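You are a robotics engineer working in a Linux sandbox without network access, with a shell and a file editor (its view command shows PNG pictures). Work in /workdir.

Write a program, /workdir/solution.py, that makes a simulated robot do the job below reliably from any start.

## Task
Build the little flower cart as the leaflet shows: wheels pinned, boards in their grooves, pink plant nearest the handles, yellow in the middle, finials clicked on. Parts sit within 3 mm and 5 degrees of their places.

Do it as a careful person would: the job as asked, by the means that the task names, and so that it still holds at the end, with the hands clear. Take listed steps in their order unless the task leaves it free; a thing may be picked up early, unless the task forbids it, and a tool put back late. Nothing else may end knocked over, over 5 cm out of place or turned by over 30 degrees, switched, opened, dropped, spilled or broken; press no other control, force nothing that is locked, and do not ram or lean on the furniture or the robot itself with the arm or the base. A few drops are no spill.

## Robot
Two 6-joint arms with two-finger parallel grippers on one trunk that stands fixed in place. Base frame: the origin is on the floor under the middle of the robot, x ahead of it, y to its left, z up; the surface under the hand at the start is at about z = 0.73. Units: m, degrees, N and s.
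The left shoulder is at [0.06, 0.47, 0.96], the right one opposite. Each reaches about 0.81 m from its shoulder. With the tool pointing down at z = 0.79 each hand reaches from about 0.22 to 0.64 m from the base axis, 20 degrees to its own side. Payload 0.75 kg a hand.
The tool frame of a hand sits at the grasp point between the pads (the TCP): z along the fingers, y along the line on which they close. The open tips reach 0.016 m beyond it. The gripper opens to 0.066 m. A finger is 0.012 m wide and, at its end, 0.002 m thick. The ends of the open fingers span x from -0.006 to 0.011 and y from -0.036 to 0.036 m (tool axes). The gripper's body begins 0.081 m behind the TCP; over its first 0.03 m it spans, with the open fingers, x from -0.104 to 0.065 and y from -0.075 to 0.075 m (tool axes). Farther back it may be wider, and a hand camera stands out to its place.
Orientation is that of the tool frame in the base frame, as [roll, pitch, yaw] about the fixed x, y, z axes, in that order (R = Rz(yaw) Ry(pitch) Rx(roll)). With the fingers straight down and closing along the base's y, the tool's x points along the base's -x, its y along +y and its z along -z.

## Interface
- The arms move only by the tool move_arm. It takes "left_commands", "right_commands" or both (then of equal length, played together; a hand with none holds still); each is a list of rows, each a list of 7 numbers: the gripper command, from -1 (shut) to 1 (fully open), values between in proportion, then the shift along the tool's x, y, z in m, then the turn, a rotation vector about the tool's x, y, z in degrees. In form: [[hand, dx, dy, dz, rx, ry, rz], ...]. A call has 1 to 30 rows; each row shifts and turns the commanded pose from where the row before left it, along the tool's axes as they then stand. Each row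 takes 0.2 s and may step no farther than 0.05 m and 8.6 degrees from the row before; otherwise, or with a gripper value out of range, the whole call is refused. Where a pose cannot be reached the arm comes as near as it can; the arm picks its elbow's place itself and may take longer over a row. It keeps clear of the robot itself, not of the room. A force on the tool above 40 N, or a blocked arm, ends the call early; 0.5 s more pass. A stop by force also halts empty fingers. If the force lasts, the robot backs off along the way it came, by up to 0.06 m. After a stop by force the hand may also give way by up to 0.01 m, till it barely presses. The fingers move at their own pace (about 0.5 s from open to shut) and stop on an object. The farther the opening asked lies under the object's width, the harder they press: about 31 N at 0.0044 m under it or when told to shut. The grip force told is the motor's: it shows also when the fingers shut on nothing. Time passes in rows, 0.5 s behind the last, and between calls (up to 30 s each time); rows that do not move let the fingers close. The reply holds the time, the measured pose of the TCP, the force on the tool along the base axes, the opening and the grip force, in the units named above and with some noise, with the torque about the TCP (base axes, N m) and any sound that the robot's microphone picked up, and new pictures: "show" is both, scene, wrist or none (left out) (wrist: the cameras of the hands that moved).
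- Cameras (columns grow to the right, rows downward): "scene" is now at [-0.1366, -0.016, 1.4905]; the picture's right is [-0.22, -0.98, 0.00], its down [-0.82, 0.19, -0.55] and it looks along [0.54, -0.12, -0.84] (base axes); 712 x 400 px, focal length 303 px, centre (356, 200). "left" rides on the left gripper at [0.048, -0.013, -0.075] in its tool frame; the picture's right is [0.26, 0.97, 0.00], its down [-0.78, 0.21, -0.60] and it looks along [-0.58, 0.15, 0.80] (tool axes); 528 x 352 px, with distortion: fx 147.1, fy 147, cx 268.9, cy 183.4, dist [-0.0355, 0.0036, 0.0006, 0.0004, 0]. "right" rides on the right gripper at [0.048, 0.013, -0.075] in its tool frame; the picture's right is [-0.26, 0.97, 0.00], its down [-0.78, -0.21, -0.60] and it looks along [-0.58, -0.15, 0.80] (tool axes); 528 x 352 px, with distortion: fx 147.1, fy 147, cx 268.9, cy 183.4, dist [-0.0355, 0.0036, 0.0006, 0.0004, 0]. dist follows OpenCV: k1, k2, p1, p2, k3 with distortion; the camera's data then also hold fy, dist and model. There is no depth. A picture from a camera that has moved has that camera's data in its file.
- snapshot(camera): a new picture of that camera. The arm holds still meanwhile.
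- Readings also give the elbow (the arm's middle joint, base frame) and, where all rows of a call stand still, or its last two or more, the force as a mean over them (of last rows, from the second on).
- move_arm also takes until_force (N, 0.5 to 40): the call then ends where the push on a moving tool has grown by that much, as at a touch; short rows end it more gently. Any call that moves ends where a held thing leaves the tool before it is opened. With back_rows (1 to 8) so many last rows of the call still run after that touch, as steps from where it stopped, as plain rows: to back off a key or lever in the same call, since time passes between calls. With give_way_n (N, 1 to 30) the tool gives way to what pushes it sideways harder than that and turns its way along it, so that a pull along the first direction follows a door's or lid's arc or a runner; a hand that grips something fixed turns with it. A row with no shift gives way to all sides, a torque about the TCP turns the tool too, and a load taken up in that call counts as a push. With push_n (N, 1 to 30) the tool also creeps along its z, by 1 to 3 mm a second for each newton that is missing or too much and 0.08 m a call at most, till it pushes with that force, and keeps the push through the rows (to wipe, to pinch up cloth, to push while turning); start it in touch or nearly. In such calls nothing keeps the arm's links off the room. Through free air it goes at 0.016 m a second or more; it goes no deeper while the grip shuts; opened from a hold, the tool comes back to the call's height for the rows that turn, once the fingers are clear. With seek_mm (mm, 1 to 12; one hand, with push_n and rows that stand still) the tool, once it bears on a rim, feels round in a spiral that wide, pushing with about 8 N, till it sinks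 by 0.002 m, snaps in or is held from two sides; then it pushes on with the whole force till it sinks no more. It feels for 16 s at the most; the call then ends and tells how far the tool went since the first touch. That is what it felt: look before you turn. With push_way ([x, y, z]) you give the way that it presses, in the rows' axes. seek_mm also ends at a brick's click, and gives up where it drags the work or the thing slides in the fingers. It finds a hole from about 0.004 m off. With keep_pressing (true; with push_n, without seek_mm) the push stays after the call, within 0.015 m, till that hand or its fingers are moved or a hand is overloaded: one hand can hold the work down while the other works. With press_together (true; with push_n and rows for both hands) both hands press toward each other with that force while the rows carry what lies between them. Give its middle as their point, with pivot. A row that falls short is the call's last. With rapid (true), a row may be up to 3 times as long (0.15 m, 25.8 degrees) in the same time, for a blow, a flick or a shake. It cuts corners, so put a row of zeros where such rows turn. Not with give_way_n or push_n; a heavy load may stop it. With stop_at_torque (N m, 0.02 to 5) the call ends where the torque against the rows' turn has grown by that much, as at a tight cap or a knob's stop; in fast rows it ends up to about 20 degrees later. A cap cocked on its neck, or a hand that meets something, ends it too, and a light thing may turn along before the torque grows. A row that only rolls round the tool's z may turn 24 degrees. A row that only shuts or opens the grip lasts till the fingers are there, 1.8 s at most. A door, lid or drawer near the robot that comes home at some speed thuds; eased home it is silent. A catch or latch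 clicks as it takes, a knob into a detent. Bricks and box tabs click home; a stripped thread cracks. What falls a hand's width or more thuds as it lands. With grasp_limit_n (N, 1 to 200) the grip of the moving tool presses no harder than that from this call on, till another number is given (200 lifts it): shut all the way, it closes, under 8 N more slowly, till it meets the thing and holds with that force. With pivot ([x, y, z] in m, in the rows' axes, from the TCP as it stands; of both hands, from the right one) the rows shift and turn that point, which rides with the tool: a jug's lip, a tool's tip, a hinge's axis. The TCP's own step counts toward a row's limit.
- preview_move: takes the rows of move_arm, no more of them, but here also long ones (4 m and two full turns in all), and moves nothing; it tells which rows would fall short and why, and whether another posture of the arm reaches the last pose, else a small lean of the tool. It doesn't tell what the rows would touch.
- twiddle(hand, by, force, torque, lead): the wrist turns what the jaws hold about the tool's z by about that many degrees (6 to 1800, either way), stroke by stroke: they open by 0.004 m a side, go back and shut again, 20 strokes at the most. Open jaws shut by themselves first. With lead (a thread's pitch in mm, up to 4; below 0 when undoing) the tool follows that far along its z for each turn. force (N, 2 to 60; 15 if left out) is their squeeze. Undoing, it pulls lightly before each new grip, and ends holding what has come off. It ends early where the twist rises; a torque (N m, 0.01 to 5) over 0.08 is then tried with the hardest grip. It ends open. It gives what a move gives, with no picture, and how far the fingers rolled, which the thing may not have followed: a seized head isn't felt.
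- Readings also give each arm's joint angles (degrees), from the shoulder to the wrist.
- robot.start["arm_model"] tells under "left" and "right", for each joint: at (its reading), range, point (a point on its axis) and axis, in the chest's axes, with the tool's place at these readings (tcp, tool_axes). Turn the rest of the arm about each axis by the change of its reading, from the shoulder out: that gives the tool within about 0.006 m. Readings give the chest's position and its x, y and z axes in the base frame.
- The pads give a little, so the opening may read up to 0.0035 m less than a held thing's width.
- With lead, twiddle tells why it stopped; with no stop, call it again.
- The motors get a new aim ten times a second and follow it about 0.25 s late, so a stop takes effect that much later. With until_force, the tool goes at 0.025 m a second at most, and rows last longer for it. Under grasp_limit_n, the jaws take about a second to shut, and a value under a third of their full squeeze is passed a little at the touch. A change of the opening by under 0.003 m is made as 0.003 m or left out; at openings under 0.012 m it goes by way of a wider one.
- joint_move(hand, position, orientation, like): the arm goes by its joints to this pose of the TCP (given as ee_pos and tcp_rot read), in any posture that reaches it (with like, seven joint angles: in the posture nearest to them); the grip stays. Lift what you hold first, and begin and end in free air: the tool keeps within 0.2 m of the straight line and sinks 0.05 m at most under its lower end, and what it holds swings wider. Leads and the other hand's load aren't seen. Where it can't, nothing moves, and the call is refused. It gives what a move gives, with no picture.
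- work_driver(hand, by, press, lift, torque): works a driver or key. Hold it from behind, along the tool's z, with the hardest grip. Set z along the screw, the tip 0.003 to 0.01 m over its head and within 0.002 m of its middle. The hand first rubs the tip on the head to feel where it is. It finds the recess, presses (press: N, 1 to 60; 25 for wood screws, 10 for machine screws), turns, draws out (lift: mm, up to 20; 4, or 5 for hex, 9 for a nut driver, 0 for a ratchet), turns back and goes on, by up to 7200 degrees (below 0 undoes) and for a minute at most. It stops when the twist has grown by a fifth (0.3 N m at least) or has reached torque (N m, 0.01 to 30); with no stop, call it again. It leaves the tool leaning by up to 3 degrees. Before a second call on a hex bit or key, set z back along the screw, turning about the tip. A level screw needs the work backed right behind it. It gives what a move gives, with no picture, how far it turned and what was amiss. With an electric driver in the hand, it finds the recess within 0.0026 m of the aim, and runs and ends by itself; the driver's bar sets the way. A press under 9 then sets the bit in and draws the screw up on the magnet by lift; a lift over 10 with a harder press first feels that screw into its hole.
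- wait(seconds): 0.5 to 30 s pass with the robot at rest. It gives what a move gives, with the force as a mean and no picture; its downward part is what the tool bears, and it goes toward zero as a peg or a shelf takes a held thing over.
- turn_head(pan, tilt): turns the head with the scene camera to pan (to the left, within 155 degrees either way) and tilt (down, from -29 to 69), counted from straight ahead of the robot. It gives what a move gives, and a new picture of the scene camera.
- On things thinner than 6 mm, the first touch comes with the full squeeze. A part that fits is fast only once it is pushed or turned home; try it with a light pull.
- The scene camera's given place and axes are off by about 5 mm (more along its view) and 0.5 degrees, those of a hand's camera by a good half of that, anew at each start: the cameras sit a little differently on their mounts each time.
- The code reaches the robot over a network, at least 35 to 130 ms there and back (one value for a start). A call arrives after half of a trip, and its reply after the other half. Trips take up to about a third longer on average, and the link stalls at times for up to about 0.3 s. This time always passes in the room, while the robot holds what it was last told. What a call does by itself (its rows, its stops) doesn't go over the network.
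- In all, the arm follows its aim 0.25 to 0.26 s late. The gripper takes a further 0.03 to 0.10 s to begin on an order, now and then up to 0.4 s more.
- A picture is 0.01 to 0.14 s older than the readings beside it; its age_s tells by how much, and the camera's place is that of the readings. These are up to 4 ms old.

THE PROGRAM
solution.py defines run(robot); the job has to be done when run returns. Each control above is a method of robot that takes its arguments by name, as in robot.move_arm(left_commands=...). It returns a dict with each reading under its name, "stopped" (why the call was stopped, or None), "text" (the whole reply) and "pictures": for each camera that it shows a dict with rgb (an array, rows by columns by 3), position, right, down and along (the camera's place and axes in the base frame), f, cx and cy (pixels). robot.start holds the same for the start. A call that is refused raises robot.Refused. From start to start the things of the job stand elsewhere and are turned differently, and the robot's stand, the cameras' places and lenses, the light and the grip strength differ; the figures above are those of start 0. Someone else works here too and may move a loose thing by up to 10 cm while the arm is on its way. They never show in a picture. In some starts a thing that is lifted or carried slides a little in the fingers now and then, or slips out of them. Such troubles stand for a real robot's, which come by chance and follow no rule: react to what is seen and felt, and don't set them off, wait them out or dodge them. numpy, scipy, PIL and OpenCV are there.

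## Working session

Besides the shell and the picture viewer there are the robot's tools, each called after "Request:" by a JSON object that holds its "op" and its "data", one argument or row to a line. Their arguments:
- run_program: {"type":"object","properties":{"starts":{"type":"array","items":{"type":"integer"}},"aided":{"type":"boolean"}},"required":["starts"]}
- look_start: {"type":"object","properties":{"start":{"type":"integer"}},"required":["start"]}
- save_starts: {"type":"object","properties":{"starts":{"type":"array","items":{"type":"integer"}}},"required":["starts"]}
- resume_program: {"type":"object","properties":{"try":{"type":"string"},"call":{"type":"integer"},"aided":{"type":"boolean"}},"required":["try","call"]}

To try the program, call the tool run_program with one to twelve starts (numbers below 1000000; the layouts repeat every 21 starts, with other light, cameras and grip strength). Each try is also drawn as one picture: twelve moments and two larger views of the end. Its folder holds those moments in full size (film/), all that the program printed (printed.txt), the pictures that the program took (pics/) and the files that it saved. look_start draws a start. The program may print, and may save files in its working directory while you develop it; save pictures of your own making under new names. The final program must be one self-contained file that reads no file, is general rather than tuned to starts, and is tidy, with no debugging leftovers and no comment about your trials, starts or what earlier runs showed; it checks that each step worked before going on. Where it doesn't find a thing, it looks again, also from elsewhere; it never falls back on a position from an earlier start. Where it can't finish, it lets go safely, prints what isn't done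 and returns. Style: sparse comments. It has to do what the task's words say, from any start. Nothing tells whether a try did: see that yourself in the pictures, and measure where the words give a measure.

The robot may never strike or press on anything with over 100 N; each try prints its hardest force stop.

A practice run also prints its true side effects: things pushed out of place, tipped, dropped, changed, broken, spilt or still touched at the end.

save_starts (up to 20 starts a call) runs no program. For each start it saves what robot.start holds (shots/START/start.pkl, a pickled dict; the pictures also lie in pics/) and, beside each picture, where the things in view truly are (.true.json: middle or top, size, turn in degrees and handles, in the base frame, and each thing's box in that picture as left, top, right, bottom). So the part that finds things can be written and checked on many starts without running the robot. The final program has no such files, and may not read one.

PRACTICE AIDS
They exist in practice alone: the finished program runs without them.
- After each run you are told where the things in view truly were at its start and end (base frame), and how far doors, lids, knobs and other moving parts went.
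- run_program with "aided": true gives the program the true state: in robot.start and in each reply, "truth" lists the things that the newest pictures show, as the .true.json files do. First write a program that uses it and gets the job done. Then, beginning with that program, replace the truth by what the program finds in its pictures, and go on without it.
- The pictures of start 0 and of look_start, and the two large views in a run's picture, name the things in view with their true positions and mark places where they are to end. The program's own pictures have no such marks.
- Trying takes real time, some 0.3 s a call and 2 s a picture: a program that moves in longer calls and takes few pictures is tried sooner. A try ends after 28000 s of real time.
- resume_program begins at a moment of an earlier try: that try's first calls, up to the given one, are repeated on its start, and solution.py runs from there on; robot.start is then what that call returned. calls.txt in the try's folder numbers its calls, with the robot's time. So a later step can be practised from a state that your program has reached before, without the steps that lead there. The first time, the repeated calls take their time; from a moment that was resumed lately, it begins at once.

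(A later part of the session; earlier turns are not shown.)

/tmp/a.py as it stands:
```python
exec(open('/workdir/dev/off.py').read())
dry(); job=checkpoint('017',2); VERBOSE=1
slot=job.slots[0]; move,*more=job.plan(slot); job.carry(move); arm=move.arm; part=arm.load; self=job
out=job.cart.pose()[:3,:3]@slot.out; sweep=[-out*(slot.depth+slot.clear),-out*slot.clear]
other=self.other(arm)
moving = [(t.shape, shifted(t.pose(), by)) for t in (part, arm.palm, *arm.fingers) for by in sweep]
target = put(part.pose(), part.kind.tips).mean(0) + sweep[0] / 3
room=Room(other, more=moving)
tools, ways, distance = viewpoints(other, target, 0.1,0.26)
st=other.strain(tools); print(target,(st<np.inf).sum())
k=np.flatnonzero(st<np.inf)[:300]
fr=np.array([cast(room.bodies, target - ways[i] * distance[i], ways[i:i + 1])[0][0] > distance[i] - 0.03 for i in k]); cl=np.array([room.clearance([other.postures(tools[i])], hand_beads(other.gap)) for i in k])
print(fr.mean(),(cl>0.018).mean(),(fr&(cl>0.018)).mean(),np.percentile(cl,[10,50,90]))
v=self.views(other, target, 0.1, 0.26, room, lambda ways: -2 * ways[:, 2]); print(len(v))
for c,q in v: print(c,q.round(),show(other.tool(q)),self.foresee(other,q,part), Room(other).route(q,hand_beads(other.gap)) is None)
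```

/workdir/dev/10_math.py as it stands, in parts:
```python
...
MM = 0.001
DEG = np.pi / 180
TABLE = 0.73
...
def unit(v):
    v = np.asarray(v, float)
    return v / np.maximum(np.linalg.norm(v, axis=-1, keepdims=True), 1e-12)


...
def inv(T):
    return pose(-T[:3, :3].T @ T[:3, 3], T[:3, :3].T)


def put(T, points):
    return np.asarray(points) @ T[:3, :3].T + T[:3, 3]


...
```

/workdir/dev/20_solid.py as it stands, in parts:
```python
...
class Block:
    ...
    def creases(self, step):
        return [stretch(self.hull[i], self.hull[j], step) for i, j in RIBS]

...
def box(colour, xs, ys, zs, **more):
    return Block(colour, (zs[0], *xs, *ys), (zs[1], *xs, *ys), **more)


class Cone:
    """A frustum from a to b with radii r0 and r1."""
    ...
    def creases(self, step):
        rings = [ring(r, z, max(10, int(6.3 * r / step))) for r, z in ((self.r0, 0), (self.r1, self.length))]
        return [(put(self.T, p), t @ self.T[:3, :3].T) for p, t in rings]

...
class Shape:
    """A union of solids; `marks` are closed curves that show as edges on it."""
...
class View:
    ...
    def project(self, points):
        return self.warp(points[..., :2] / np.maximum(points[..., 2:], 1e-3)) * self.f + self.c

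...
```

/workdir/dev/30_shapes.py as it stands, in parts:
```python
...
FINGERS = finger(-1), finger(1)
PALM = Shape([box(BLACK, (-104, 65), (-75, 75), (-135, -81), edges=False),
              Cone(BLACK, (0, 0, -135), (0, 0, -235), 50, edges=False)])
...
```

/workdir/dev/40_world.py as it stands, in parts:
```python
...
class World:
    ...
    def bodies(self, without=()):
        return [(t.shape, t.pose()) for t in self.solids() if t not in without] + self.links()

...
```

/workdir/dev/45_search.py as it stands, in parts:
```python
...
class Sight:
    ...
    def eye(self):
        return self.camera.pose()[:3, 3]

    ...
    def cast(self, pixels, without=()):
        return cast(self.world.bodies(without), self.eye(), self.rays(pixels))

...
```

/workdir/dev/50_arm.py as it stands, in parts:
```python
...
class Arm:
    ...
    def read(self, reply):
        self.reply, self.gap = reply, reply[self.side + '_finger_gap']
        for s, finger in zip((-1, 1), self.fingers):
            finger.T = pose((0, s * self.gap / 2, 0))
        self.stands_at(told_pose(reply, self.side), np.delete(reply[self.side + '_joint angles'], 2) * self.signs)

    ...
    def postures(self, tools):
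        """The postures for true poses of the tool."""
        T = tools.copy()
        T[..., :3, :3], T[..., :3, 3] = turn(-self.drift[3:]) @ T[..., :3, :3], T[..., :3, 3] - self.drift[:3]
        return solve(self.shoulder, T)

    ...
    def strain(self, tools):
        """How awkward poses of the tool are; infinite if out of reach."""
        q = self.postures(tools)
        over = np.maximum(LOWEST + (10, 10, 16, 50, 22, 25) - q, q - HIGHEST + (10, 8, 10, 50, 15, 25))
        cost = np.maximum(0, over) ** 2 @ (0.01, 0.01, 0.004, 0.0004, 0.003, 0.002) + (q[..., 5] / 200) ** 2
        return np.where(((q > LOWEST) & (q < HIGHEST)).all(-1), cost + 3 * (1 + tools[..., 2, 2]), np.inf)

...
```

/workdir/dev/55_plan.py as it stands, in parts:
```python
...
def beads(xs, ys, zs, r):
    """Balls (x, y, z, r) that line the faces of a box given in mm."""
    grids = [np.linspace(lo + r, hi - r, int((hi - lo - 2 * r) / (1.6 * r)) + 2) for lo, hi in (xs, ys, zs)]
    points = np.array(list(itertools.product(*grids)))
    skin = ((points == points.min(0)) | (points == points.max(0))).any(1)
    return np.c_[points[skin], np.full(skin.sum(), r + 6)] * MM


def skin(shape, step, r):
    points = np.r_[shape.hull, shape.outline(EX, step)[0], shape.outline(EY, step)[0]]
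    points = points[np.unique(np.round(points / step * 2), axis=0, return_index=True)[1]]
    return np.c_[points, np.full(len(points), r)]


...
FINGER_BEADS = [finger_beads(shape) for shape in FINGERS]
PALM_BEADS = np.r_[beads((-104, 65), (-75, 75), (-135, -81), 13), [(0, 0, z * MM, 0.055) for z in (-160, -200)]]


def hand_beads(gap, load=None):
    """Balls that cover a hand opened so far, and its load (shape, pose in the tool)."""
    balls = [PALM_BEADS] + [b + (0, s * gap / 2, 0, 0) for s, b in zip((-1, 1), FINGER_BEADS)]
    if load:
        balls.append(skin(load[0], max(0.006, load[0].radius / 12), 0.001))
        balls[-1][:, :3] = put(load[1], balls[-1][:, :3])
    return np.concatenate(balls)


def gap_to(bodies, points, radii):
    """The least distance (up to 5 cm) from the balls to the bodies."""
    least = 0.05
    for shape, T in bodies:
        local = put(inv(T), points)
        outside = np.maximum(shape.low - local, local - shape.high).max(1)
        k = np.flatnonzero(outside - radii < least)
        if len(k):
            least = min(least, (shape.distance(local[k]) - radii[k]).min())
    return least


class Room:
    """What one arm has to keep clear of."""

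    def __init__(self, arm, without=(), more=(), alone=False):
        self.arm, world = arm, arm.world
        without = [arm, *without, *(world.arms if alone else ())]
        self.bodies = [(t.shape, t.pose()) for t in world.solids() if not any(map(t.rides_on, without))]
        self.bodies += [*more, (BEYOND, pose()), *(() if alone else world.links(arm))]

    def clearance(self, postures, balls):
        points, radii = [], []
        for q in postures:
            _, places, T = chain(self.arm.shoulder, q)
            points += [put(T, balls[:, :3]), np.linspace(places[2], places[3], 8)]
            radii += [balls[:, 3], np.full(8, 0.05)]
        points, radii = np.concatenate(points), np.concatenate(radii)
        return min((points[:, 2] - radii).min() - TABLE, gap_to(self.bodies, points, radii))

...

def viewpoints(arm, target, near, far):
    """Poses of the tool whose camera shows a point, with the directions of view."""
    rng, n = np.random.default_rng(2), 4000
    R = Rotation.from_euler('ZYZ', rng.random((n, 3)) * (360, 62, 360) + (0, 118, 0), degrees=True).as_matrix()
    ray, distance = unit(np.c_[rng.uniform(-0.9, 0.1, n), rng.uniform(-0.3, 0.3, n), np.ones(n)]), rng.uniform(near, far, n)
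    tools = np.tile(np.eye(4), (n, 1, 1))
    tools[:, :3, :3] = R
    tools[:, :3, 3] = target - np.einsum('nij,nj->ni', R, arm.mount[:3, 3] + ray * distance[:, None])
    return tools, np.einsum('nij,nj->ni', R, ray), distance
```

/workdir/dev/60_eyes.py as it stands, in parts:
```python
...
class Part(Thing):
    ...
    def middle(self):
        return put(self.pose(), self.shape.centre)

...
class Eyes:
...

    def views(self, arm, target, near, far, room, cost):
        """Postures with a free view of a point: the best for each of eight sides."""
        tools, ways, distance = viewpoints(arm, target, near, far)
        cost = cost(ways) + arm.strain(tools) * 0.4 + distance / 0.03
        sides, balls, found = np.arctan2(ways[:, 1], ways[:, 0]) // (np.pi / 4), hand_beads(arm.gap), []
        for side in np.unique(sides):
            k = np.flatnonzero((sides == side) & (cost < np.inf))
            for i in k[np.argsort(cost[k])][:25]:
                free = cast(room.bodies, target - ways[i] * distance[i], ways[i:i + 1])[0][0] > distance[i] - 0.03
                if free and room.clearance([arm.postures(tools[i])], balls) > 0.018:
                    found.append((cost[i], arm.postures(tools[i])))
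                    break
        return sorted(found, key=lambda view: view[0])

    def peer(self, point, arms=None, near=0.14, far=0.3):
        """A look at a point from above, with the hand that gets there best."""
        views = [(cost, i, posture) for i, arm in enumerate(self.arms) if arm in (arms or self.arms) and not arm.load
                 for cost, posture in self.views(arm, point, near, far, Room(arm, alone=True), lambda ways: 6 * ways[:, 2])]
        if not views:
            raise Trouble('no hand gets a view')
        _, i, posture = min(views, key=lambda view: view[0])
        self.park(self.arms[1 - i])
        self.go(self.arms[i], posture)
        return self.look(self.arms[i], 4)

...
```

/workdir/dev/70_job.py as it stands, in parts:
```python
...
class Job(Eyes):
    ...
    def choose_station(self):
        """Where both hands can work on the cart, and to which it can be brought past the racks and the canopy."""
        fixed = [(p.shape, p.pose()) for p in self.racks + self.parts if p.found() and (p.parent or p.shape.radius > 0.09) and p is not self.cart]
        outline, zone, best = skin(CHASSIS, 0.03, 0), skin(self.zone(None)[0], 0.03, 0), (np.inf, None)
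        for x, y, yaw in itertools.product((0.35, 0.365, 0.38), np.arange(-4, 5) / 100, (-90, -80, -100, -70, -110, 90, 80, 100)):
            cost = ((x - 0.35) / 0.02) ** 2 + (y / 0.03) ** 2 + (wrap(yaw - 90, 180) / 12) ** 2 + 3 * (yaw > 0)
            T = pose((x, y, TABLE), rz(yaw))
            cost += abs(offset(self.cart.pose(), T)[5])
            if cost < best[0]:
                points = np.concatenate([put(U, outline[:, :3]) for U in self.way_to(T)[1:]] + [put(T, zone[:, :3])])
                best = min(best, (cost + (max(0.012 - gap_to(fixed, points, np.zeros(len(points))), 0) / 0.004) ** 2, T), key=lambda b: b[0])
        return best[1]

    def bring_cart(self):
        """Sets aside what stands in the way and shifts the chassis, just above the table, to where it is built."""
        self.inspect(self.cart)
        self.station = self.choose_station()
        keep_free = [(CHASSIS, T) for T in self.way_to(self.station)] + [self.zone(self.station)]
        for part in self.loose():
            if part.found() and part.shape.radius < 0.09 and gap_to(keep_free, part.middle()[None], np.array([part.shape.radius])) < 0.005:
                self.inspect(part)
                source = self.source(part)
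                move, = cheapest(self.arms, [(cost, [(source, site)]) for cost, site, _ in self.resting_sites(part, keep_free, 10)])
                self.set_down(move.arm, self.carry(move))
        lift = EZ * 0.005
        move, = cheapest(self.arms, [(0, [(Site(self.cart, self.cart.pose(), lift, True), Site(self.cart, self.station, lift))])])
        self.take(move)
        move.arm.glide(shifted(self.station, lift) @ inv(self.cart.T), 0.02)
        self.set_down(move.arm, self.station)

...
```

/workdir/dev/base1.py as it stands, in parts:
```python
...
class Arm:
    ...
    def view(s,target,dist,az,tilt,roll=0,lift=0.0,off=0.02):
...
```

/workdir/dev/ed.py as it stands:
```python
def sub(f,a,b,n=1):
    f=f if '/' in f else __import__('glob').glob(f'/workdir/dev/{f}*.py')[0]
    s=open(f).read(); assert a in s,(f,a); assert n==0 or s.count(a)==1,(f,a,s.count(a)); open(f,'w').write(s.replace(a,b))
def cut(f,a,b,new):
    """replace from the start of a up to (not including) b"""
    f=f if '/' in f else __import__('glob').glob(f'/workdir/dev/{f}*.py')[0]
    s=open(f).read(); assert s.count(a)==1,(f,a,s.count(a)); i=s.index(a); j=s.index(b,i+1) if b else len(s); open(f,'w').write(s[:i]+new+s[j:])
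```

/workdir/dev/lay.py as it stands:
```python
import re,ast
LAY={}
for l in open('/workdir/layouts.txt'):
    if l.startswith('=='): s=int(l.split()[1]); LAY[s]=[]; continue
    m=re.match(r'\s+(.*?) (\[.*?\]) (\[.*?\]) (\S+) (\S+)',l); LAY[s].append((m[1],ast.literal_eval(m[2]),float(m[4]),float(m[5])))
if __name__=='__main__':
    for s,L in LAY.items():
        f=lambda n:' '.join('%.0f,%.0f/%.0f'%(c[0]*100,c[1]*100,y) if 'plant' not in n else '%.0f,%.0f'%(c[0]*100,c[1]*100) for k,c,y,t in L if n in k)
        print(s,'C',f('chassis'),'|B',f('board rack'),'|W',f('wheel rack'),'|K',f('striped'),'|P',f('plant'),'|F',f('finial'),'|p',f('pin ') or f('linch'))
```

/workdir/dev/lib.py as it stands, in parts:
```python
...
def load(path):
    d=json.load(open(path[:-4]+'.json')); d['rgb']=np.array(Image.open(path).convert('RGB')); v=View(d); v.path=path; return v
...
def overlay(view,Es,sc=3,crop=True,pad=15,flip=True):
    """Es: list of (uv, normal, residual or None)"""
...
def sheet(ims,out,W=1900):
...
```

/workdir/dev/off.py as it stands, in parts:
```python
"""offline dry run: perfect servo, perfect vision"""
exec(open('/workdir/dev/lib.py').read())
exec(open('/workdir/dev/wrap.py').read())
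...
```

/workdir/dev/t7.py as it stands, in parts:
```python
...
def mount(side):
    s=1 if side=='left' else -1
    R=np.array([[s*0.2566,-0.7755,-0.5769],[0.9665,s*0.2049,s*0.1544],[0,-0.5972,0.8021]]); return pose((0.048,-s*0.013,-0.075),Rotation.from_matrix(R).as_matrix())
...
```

View /workdir/pics/a.png

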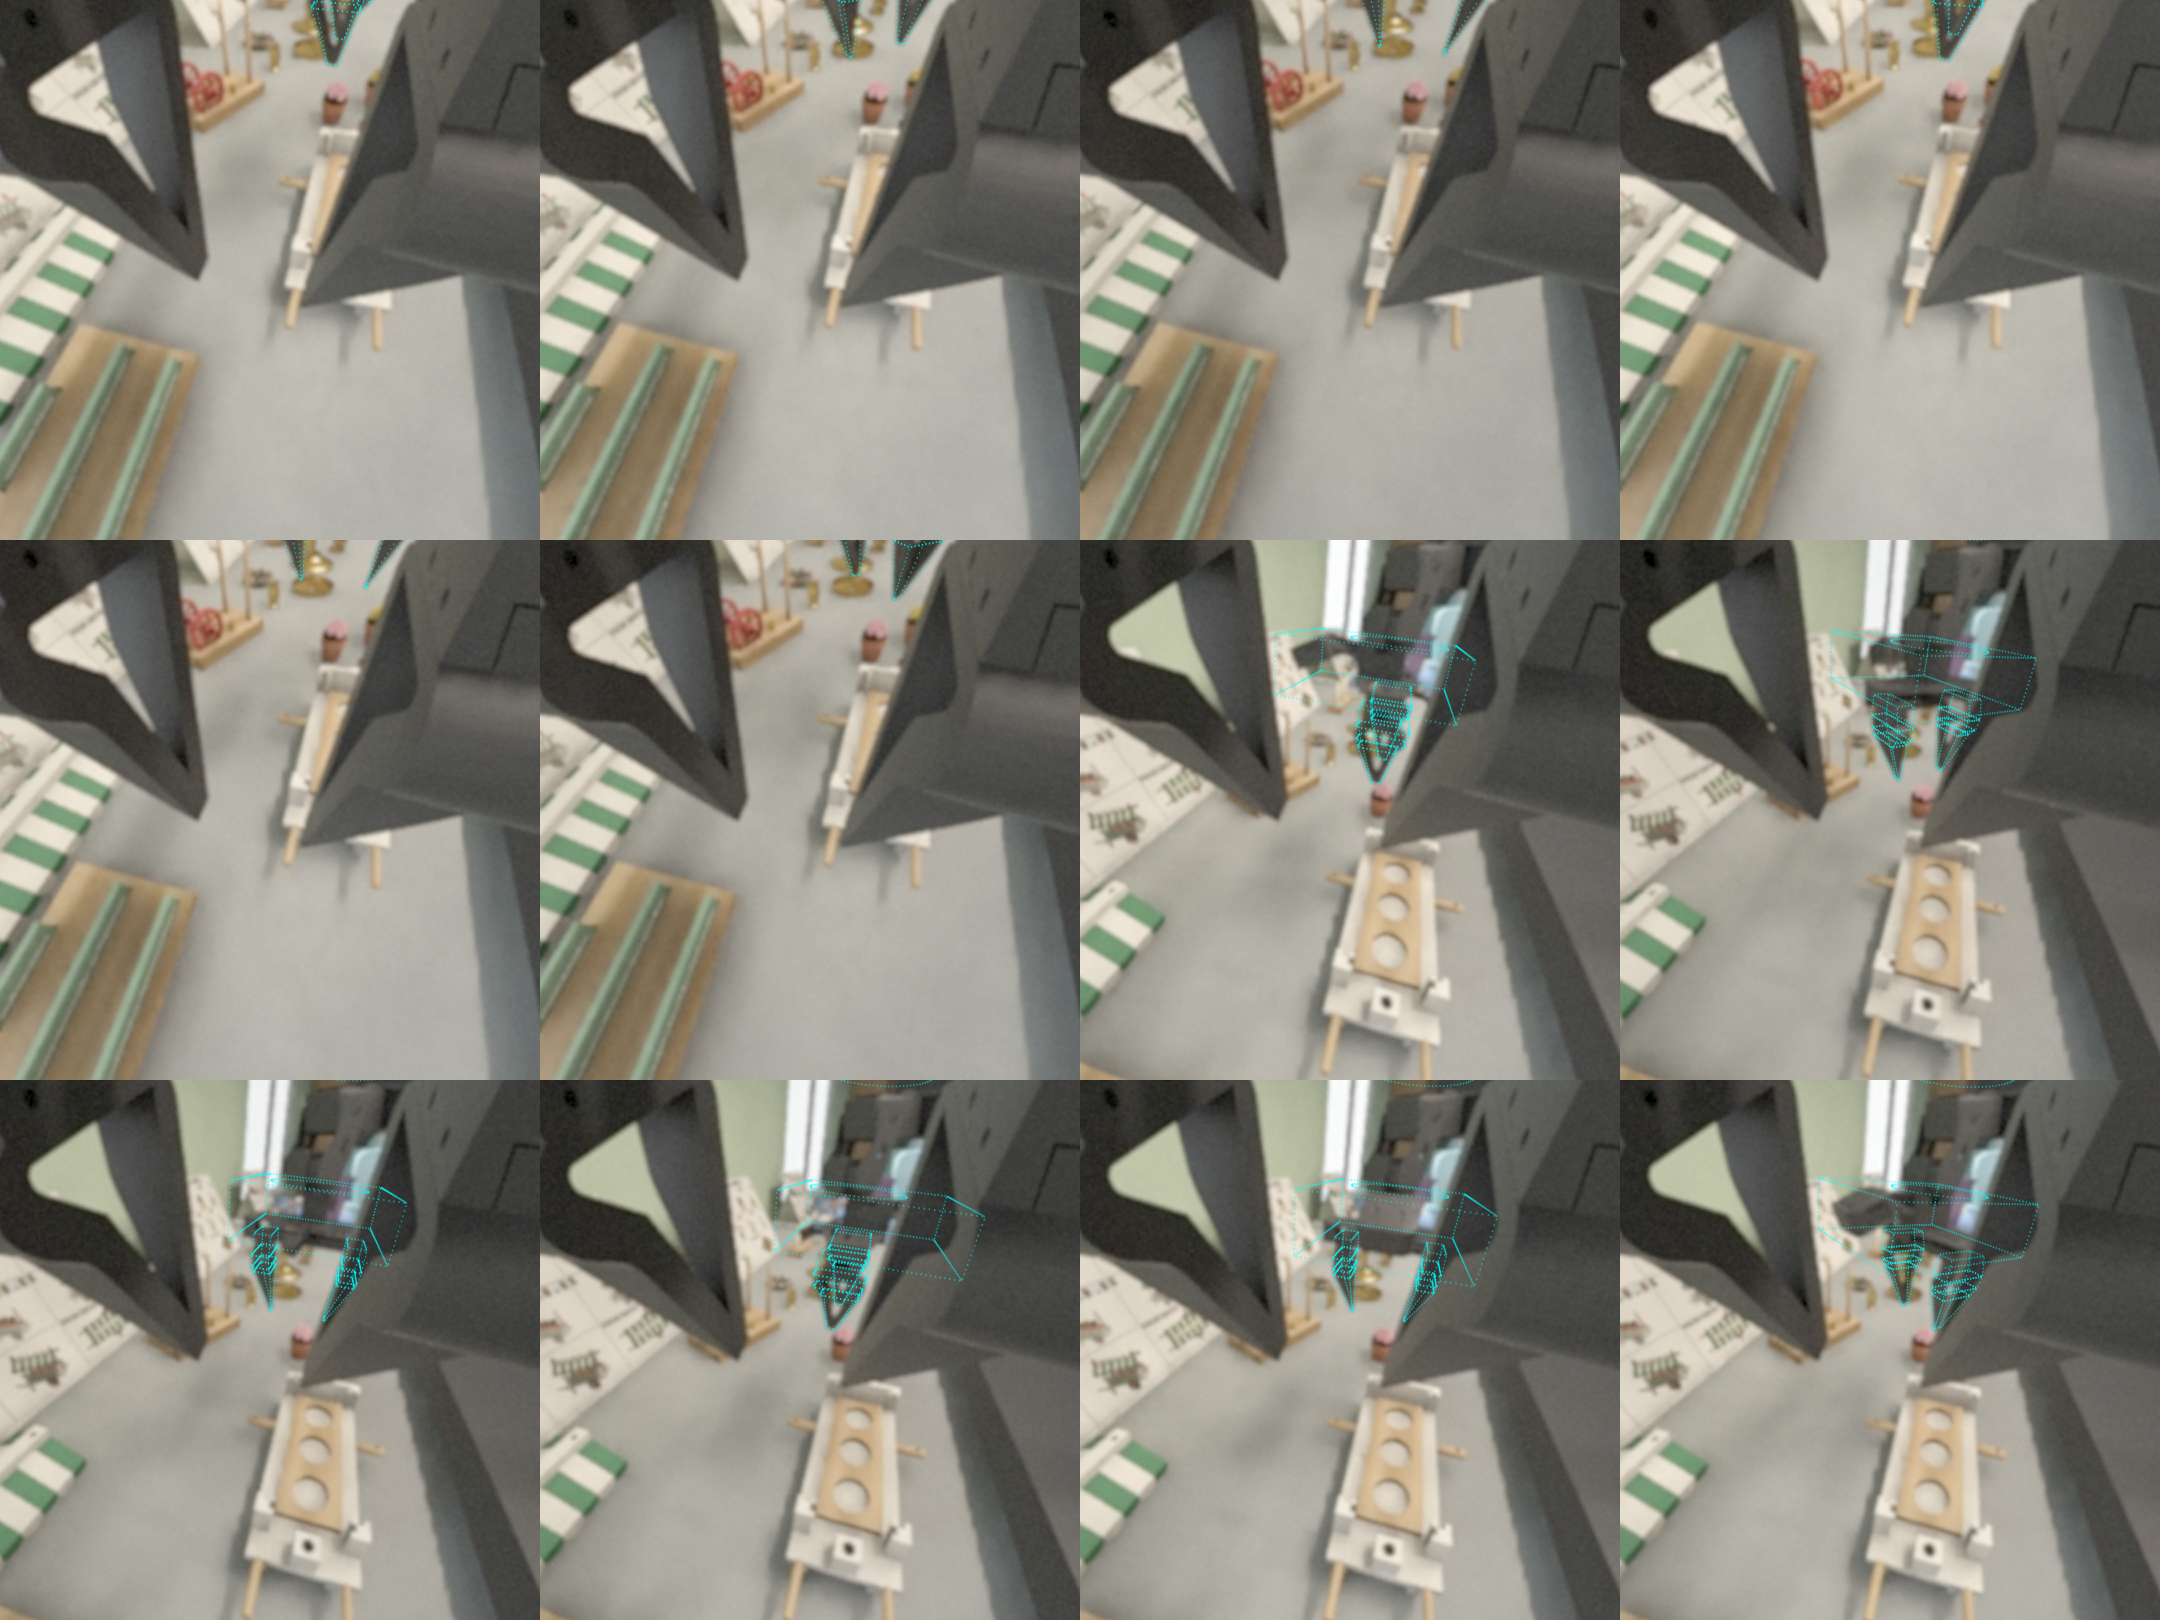

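```bash
cd /workdir && cat > /tmp/b.py <<'EOF'
exec(open('/workdir/dev/lib.py').read())
PALM=Shape([box(BLACK,(-24,28),(-75,75),(-103,-81)),box(BLACK,(-104,-24),(-24,24),(-135,-81)),box(BLACK,(28,65),(-32,32),(-110,-70)),Cone(BLACK,(0,0,-103),(0,0,-235),42)])
out=pickle.load(open('runs/018_start1/hand.pkl','rb')); fs=sorted(glob.glob('runs/018_start1/pics/*left.png')); ims=[]
for (n,cam,T,q),f in list(zip(out,fs[-len(out):]))[6:]:
    v=load(f); v.rgb=(v.rgb/255)**0.5*255
    Es=[]
    for sh,U in [(PALM,T)]:
        for s in sh.solids:
            for p,t in s.creases(0.006):
                P=put(inv(cam)@U,p); Es.append((v.project(P),np.tile([1,0],(len(p),1))*0.3,None))
    ims.append(overlay(v,Es,5,crop=(170,170,310,320)))
sheet(ims,'pics/a.png',2200)
EOF
python /tmp/b.py
```

```text
(no output)
```

View /workdir/pics/a.png

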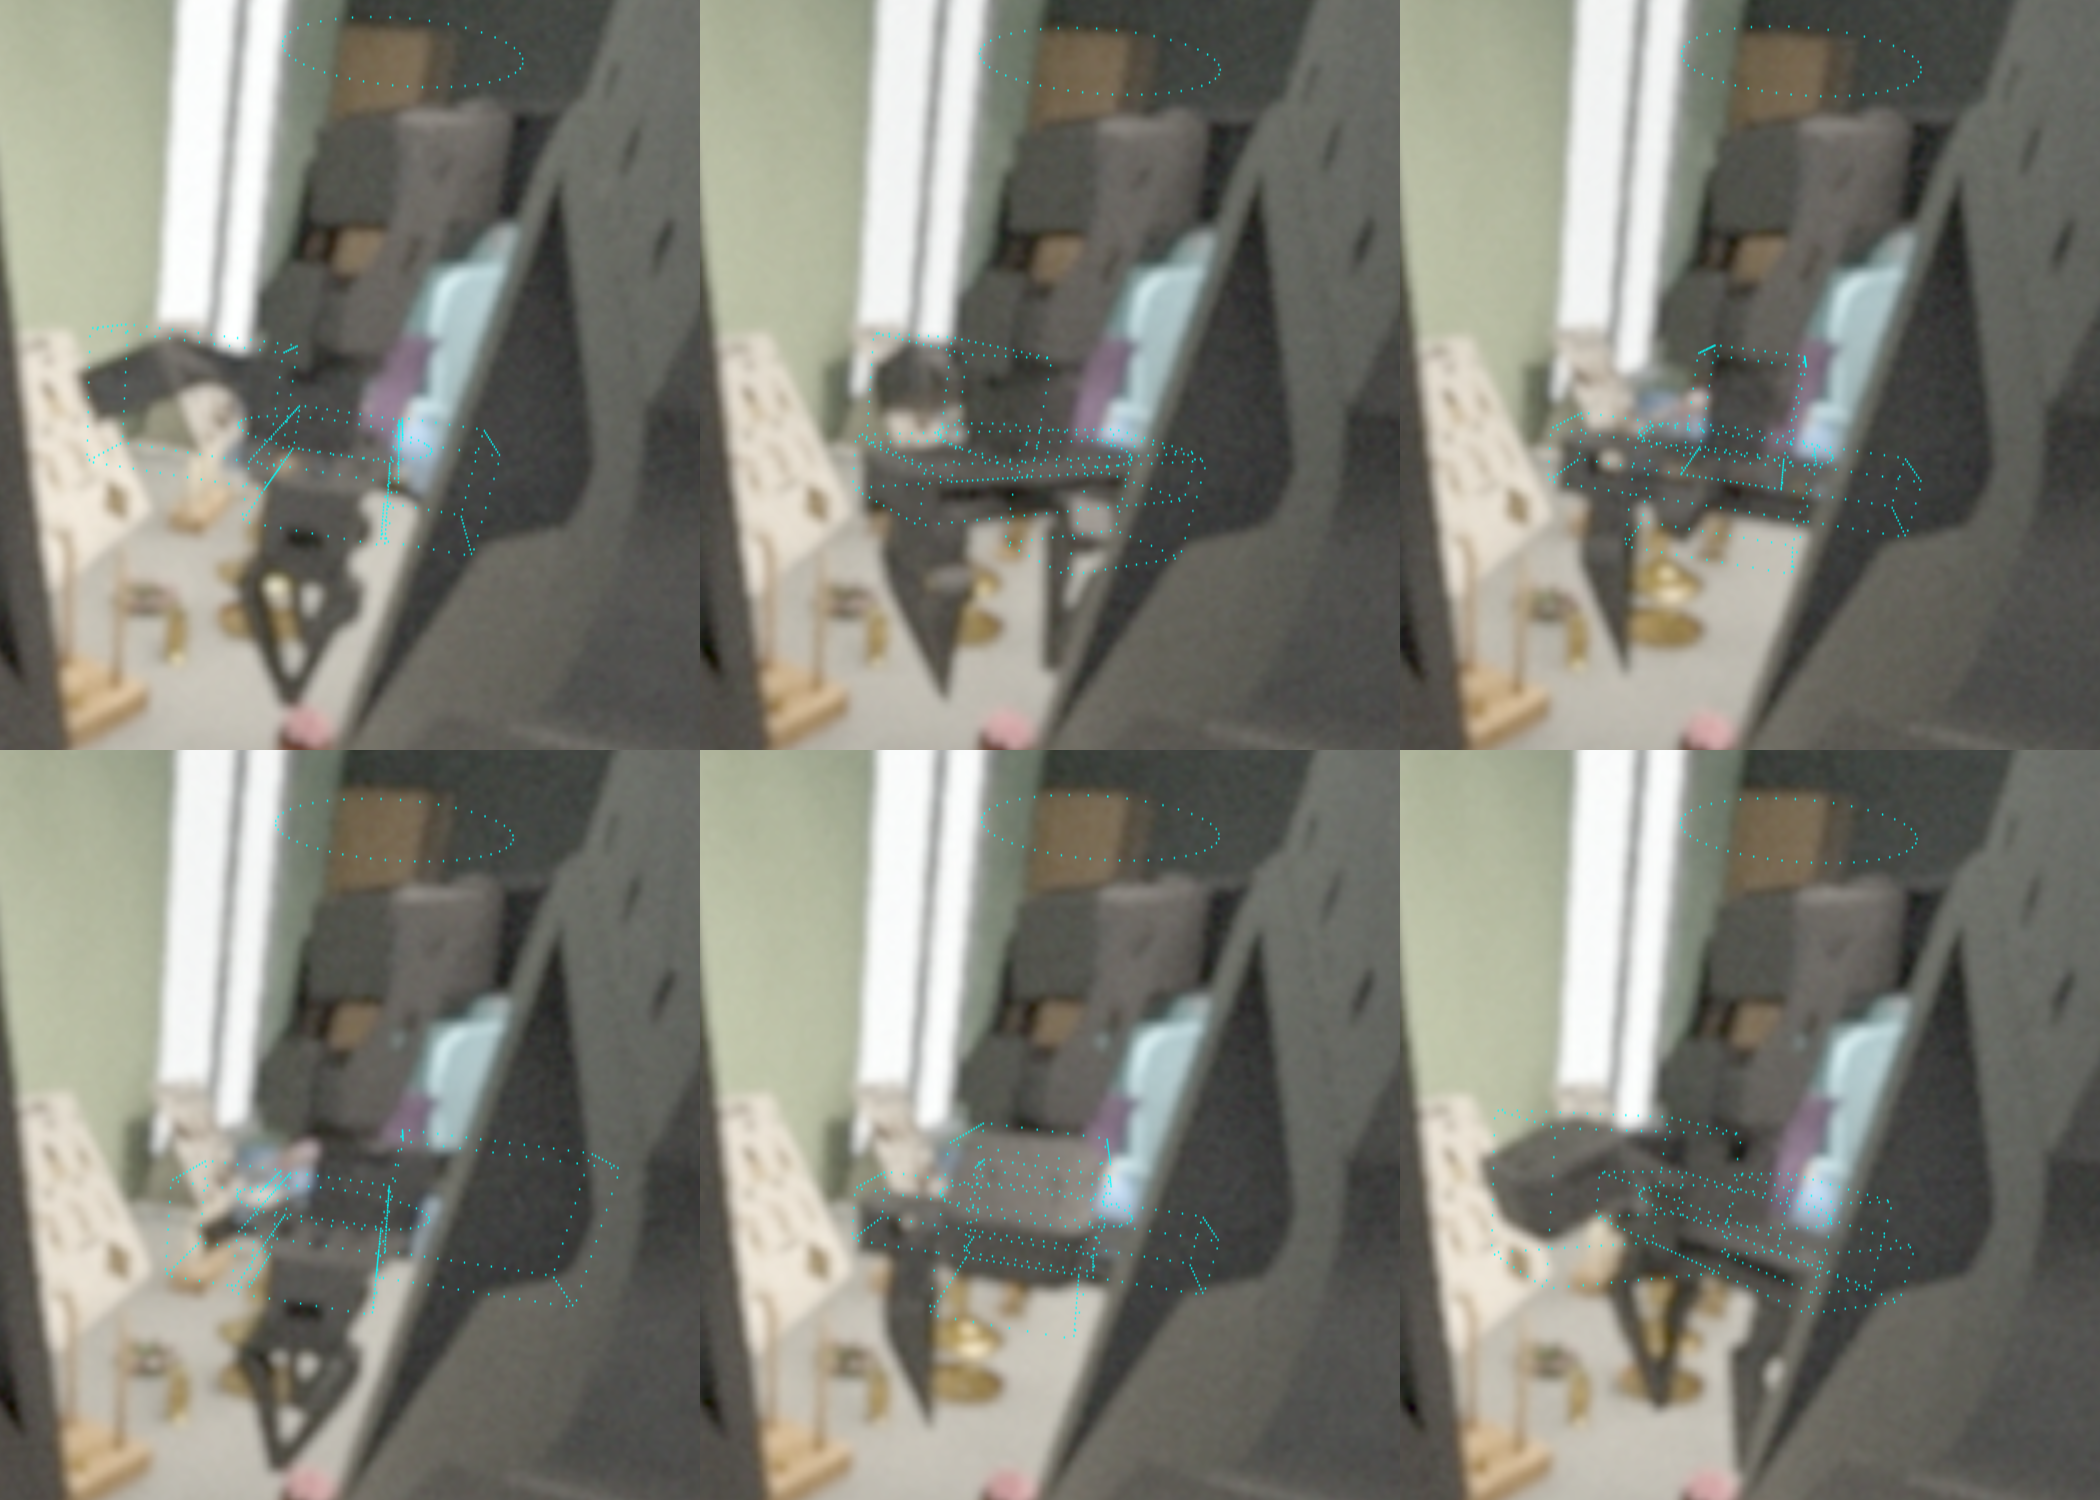

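```bash
cd /workdir && cat > /tmp/e.py <<'EOF'
exec(open('/workdir/dev/ed.py').read())
cut('30','PALM = Shape','LINK =','''PALM_BOXES = [((-24, 28), (-75, 75), (-103, -81)), ((-104, -24), (-28, 28), (-138, -96)), ((28, 65), (-32, 32), (-110, -72))]
PALM = Shape([box(BLACK, *sides, edges=False) for sides in PALM_BOXES] + [Cone(BLACK, (0, 0, -103), (0, 0, -225), 42, edges=False)])
''')
cut('55','PALM_BEADS =','\n\ndef hand_beads','PALM_BEADS = np.concatenate([beads(*sides, 11) for sides in PALM_BOXES] + [[(0, 0, z * MM, 0.046) for z in (-135, -165, -195)]])\n')
sub('55','np.full(skin.sum(), r + 6)','np.full(skin.sum(), r + 5)')
cut('55','def viewpoints',None,'''def viewpoints(arm, target, near, far):
    """Poses of the tool whose camera shows a point past the fingers, with the directions of view and the distances."""
    rng, n = np.random.default_rng(2), 6000
    R = Rotation.from_euler('ZYZ', rng.random((n, 3)) * (360, 75, 360) + (0, 105, 0), degrees=True).as_matrix()
    down, distance = rng.uniform(5, 62, n) * DEG, rng.uniform(near, far, n)
    ray = unit(np.c_[-np.sin(down), rng.uniform(-0.6, 0.6, n) * down, np.cos(down)])
    tools = np.tile(np.eye(4), (n, 1, 1))
    tools[:, :3, :3] = R
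    tools[:, :3, 3] = target - np.einsum('nij,nj->ni', R, arm.mount[:3, 3] + ray * distance[:, None])
    return tools, np.einsum('nij,nj->ni', R, ray), distance
''')
EOF
python /tmp/e.py; python /tmp/a.py; python dev/lay.py
```

```text
#0 0s TAKE wheel right cost 0.2 g0 skew 0 [604.7 -209.7 781.8 | 90.3 0.0 -112.5] tilt 15 0
#12 26s glide r miss [-0.,0.,0.] F [0, 0, 0]
  @9 right: finger/51 finger/51 chassi/246 wheel/72 wheel/49
#16 28s glide r miss [-0.,0.,0.] F [0, 0, 0]
#17 29s gap 8.0
#23 35s glide r miss [-0.,0.,0.] F [0, 0, 0]
[ 0.25335958 -0.04055655  0.76899952] 2813
0.42 0.013333333333333334 0.013333333333333334 [-0.07183134 -0.039754   -0.00920227]
0
0 C 44,2/89 |B 47,31/-87 |W 58,-27/-88 |K 62,21/-93 |P 47,-20 36,-24 32,-33 |F 60,48/-61 61,4/159 |p 
1 C 51,3/-90 |B  |W  |K 67,18/-90 |P 36,-10 32,-19 32,-34 |F 39,38/123 |p 
2 C 48,6/-83 |B 42,35/-99 |W 60,-29/-86 |K 67,18/-90 |P 41,-17 23,-23 44,-37 |F  |p 
3 C 36,6/80 |B  |W  |K 59,26/-104 |P 47,-14 44,-22 39,-36 |F 51,49/143 52,-1/106 |p 52,-28/-179 56,-17/-98
4 C 34,4/-73 |B  |W  |K 60,22/-78 |P 58,3 48,-28 34,-26 |F 58,50/-61 67,38/37 |p 
5 C 52,13/-90 |B  |W  |K 67,28/-90 |P 32,2 34,13 34,-19 |F 76,44/165 |p 42,-12/-10
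6 C 43,7/-90 |B  |W  |K 65,18/-87 |P 42,-12 26,-16 37,-38 |F 56,-9/37 |p 
7 C 50,7/-91 |B 38,39/-102 |W 58,-20/-57 |K 67,24/-90 |P 34,2 33,-14 32,-24 |F 44,53/-175 64,39/-147 |p 
8 C 45,6/34 |B  |W  |K 71,17/-90 |P 51,-24 40,-32 52,-36 |F 37,40/101 40,35/92 |p 
9 C 42,10/11 |B  |W 58,-24/-90 |K 67,18/-90 |P 35,-39 30,-23 45,-15 |F 32,28/-113 66,42/133 |p 39,-14/168
10 C 55,4/-92 |B 54,30/-87 |W  |K 72,18/-90 |P 37,-8 49,-30 35,-19 |F 31,11/-128 49,48/101 |p 
11 C 51,3/-89 |B 52,29/-82 |W  |K 67,18/-90 |P 36,3 42,-37 38,-16 |F 34,25/-165 |p 48,-16/-179 62,-26/-87
12 C 52,7/10 |B 49,33/-79 |W 57,-18/-123 |K 73,34/17 |P 50,-33 43,-17 39,-27 |F 30,38/-133 |p 54,-18/-123
13 C 51,3/-93 |B  |W 58,-29/-91 |K 67,18/-90 |P 34,-14 40,-21 39,-30 |F 38,11/-83 |p 48,-22/42
14 C 52,3/-90 |B 49,32/-108 |W  |K 67,18/-90 |P 32,1 34,-12 39,-43 |F 32,9/133 64,52/-143 |p 39,-18/-177
15 C 51,2/-91 |B 50,32/-83 |W  |K 67,18/-90 |P 34,1 33,-9 39,-38 |F 37,43/-96 37,12/-113 |p 52,-26/-84
16 C 36,-7/-80 |B  |W  |K 66,21/-89 |P 39,-45 31,-28 45,-32 |F 48,12/-64 57,17/18 |p 53,-29/-81 69,-23/-158
17 C 52,3/-90 |B 40,29/-75 |W  |K 67,18/-90 |P 28,-15 47,-17 47,-41 |F 54,28/-127 |p 
18 C 39,0/-96 |B  |W 61,-21/-58 |K 68,39/73 |P 43,-22 48,-37 35,-34 |F 37,19/-161 53,48/-98 |p 
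19 C 41,8/33 |B 47,36/-99 |W 57,-26/-93 |K 67,18/-90 |P 34,-25 38,-16 34,-31 |F 72,38/152 |p 
```

```bash
cd /workdir && cat > /tmp/e.py <<'EOF'
exec(open('/workdir/dev/ed.py').read())
cut('55','def gap_to','\n\nclass Room','''def gaps(bodies, points, radii):
    """The distance (up to 3 cm) from each ball to the bodies."""
    least = np.full(len(points), 0.03) + radii
    low, high = points.min(0) - least.max(), points.max(0) + least.max()
    for shape, T in bodies:
        centre = put(T, shape.centre)
        if np.linalg.norm(centre - np.clip(centre, low, high)) < shape.radius:
            local = put(inv(T), points)
            k = np.flatnonzero(np.maximum(shape.low - local, local - shape.high).max(1) < least)
            least[k] = np.minimum(least[k], shape.distance(local[k]))
    return least - radii
''')
sub('55','gap_to(self.bodies, points, radii))','gaps(self.bodies, points, radii).min())')
sub('70','gap_to(fixed, points, np.zeros(len(points)))','gaps(fixed, points, 0).min()')
sub('70','gap_to(keep_free, part.middle()[None], np.array([part.shape.radius])) < 0.005','gaps(keep_free, part.middle()[None], part.shape.radius)[0] < 0.005')
cut('60','    def views(','    def peer','''    def views(self, arm, target, near, far, room, cost):
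        """Postures with a free view of a point: the best for each of eight sides."""
        tools, ways, distance = viewpoints(arm, target, near, far)
        cost = cost(ways) + arm.strain(tools) * 0.4 + distance / 0.03
        k = np.flatnonzero(cost < np.inf)
        points = np.einsum('nij,mj->nmi', tools[k, :3], np.c_[OUTPOSTS, np.ones(len(OUTPOSTS))]).reshape(-1, 3)
        gap = np.minimum(gaps(room.bodies, points, 0), points[:, 2] - TABLE).reshape(len(k), -1).min(1)
        k = k[gap > 0.022]
        sides, balls, found = np.arctan2(ways[k, 1], ways[k, 0]) // (np.pi / 4), hand_beads(arm.gap), []
        for side in np.unique(sides):
            for i in sorted(k[sides == side], key=cost.take)[:25]:
                free = cast(room.bodies, target - ways[i] * distance[i], ways[i:i + 1])[0][0] > distance[i] - 0.03
                if free and room.clearance([arm.postures(tools[i])], balls) > 0.015:
                    found.append((cost[i], arm.postures(tools[i])))
                    break
        return sorted(found, key=lambda view: view[0])

''')
sub('55','\n\ndef hand_beads','''OUTPOSTS = np.array([(3, -33, 16), (3, 33, 16), (0, -58, -45), (0, 58, -45), (0, -75, -90), (0, 75, -90), (-104, 0, -110),
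                     (-70, 0, -135), (65, 0, -85), (-42, 0, -200), (42, 0, -200), (0, -42, -200), (0, 42, -200)]) * MM


def hand_beads''')
EOF
python /tmp/e.py; sed -i 's/0.1, 0.26, room/0.1, 0.3, room/' /tmp/a.py; time python /tmp/a.py
```

```text
#0 0s TAKE wheel right cost 0.2 g0 skew 0 [604.7 -209.7 781.8 | 90.3 0.0 -112.5] tilt 15 0
#12 26s glide r miss [-0.,0.,0.] F [0, 0, 0]
  @9 right: finger/51 finger/51 chassi/246 wheel/72 wheel/49
#16 28s glide r miss [-0.,0.,0.] F [0, 0, 0]
#17 29s gap 8.0
#23 35s glide r miss [-0.,0.,0.] F [0, 0, 0]
[ 0.25335958 -0.04055655  0.76899952] 2813
0.42 0.013333333333333334 0.013333333333333334 [-0.07183134 -0.039754   -0.00920227]
5
9.091622161901704 [-100.   39.   87.   57.   74. -149.] [140.7 -11.4 858.3 | -149.0 47.1 -144.3] 0.0016008235549013125 True
9.661428614484276 [-85.  16. 117.  26.  36. -37.] [145.3 68.7 840.3 | 169.4 17.5 110.2] 0.0019115880888918085 False
10.013455583084335 [ -87.   47.   55.    5.   76. -155.] [109.0 -90.6 860.4 | -174.4 0.2 -113.2] 0.0020223694249915424 True
10.120538944844553 [-52.  12. 121. -25.  26.  46.] [289.4 119.5 853.7 | 179.7 25.0 101.9] 0.002463028463491902 False
10.580944953444723 [-47.  60.  40.  -2.  83. 144.] [446.6 41.4 811.2 | 179.9 2.9 -10.9] 0.001908381097795188 False
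real	0m13.102s
user	0m13.270s
sys	0m0.121s
```

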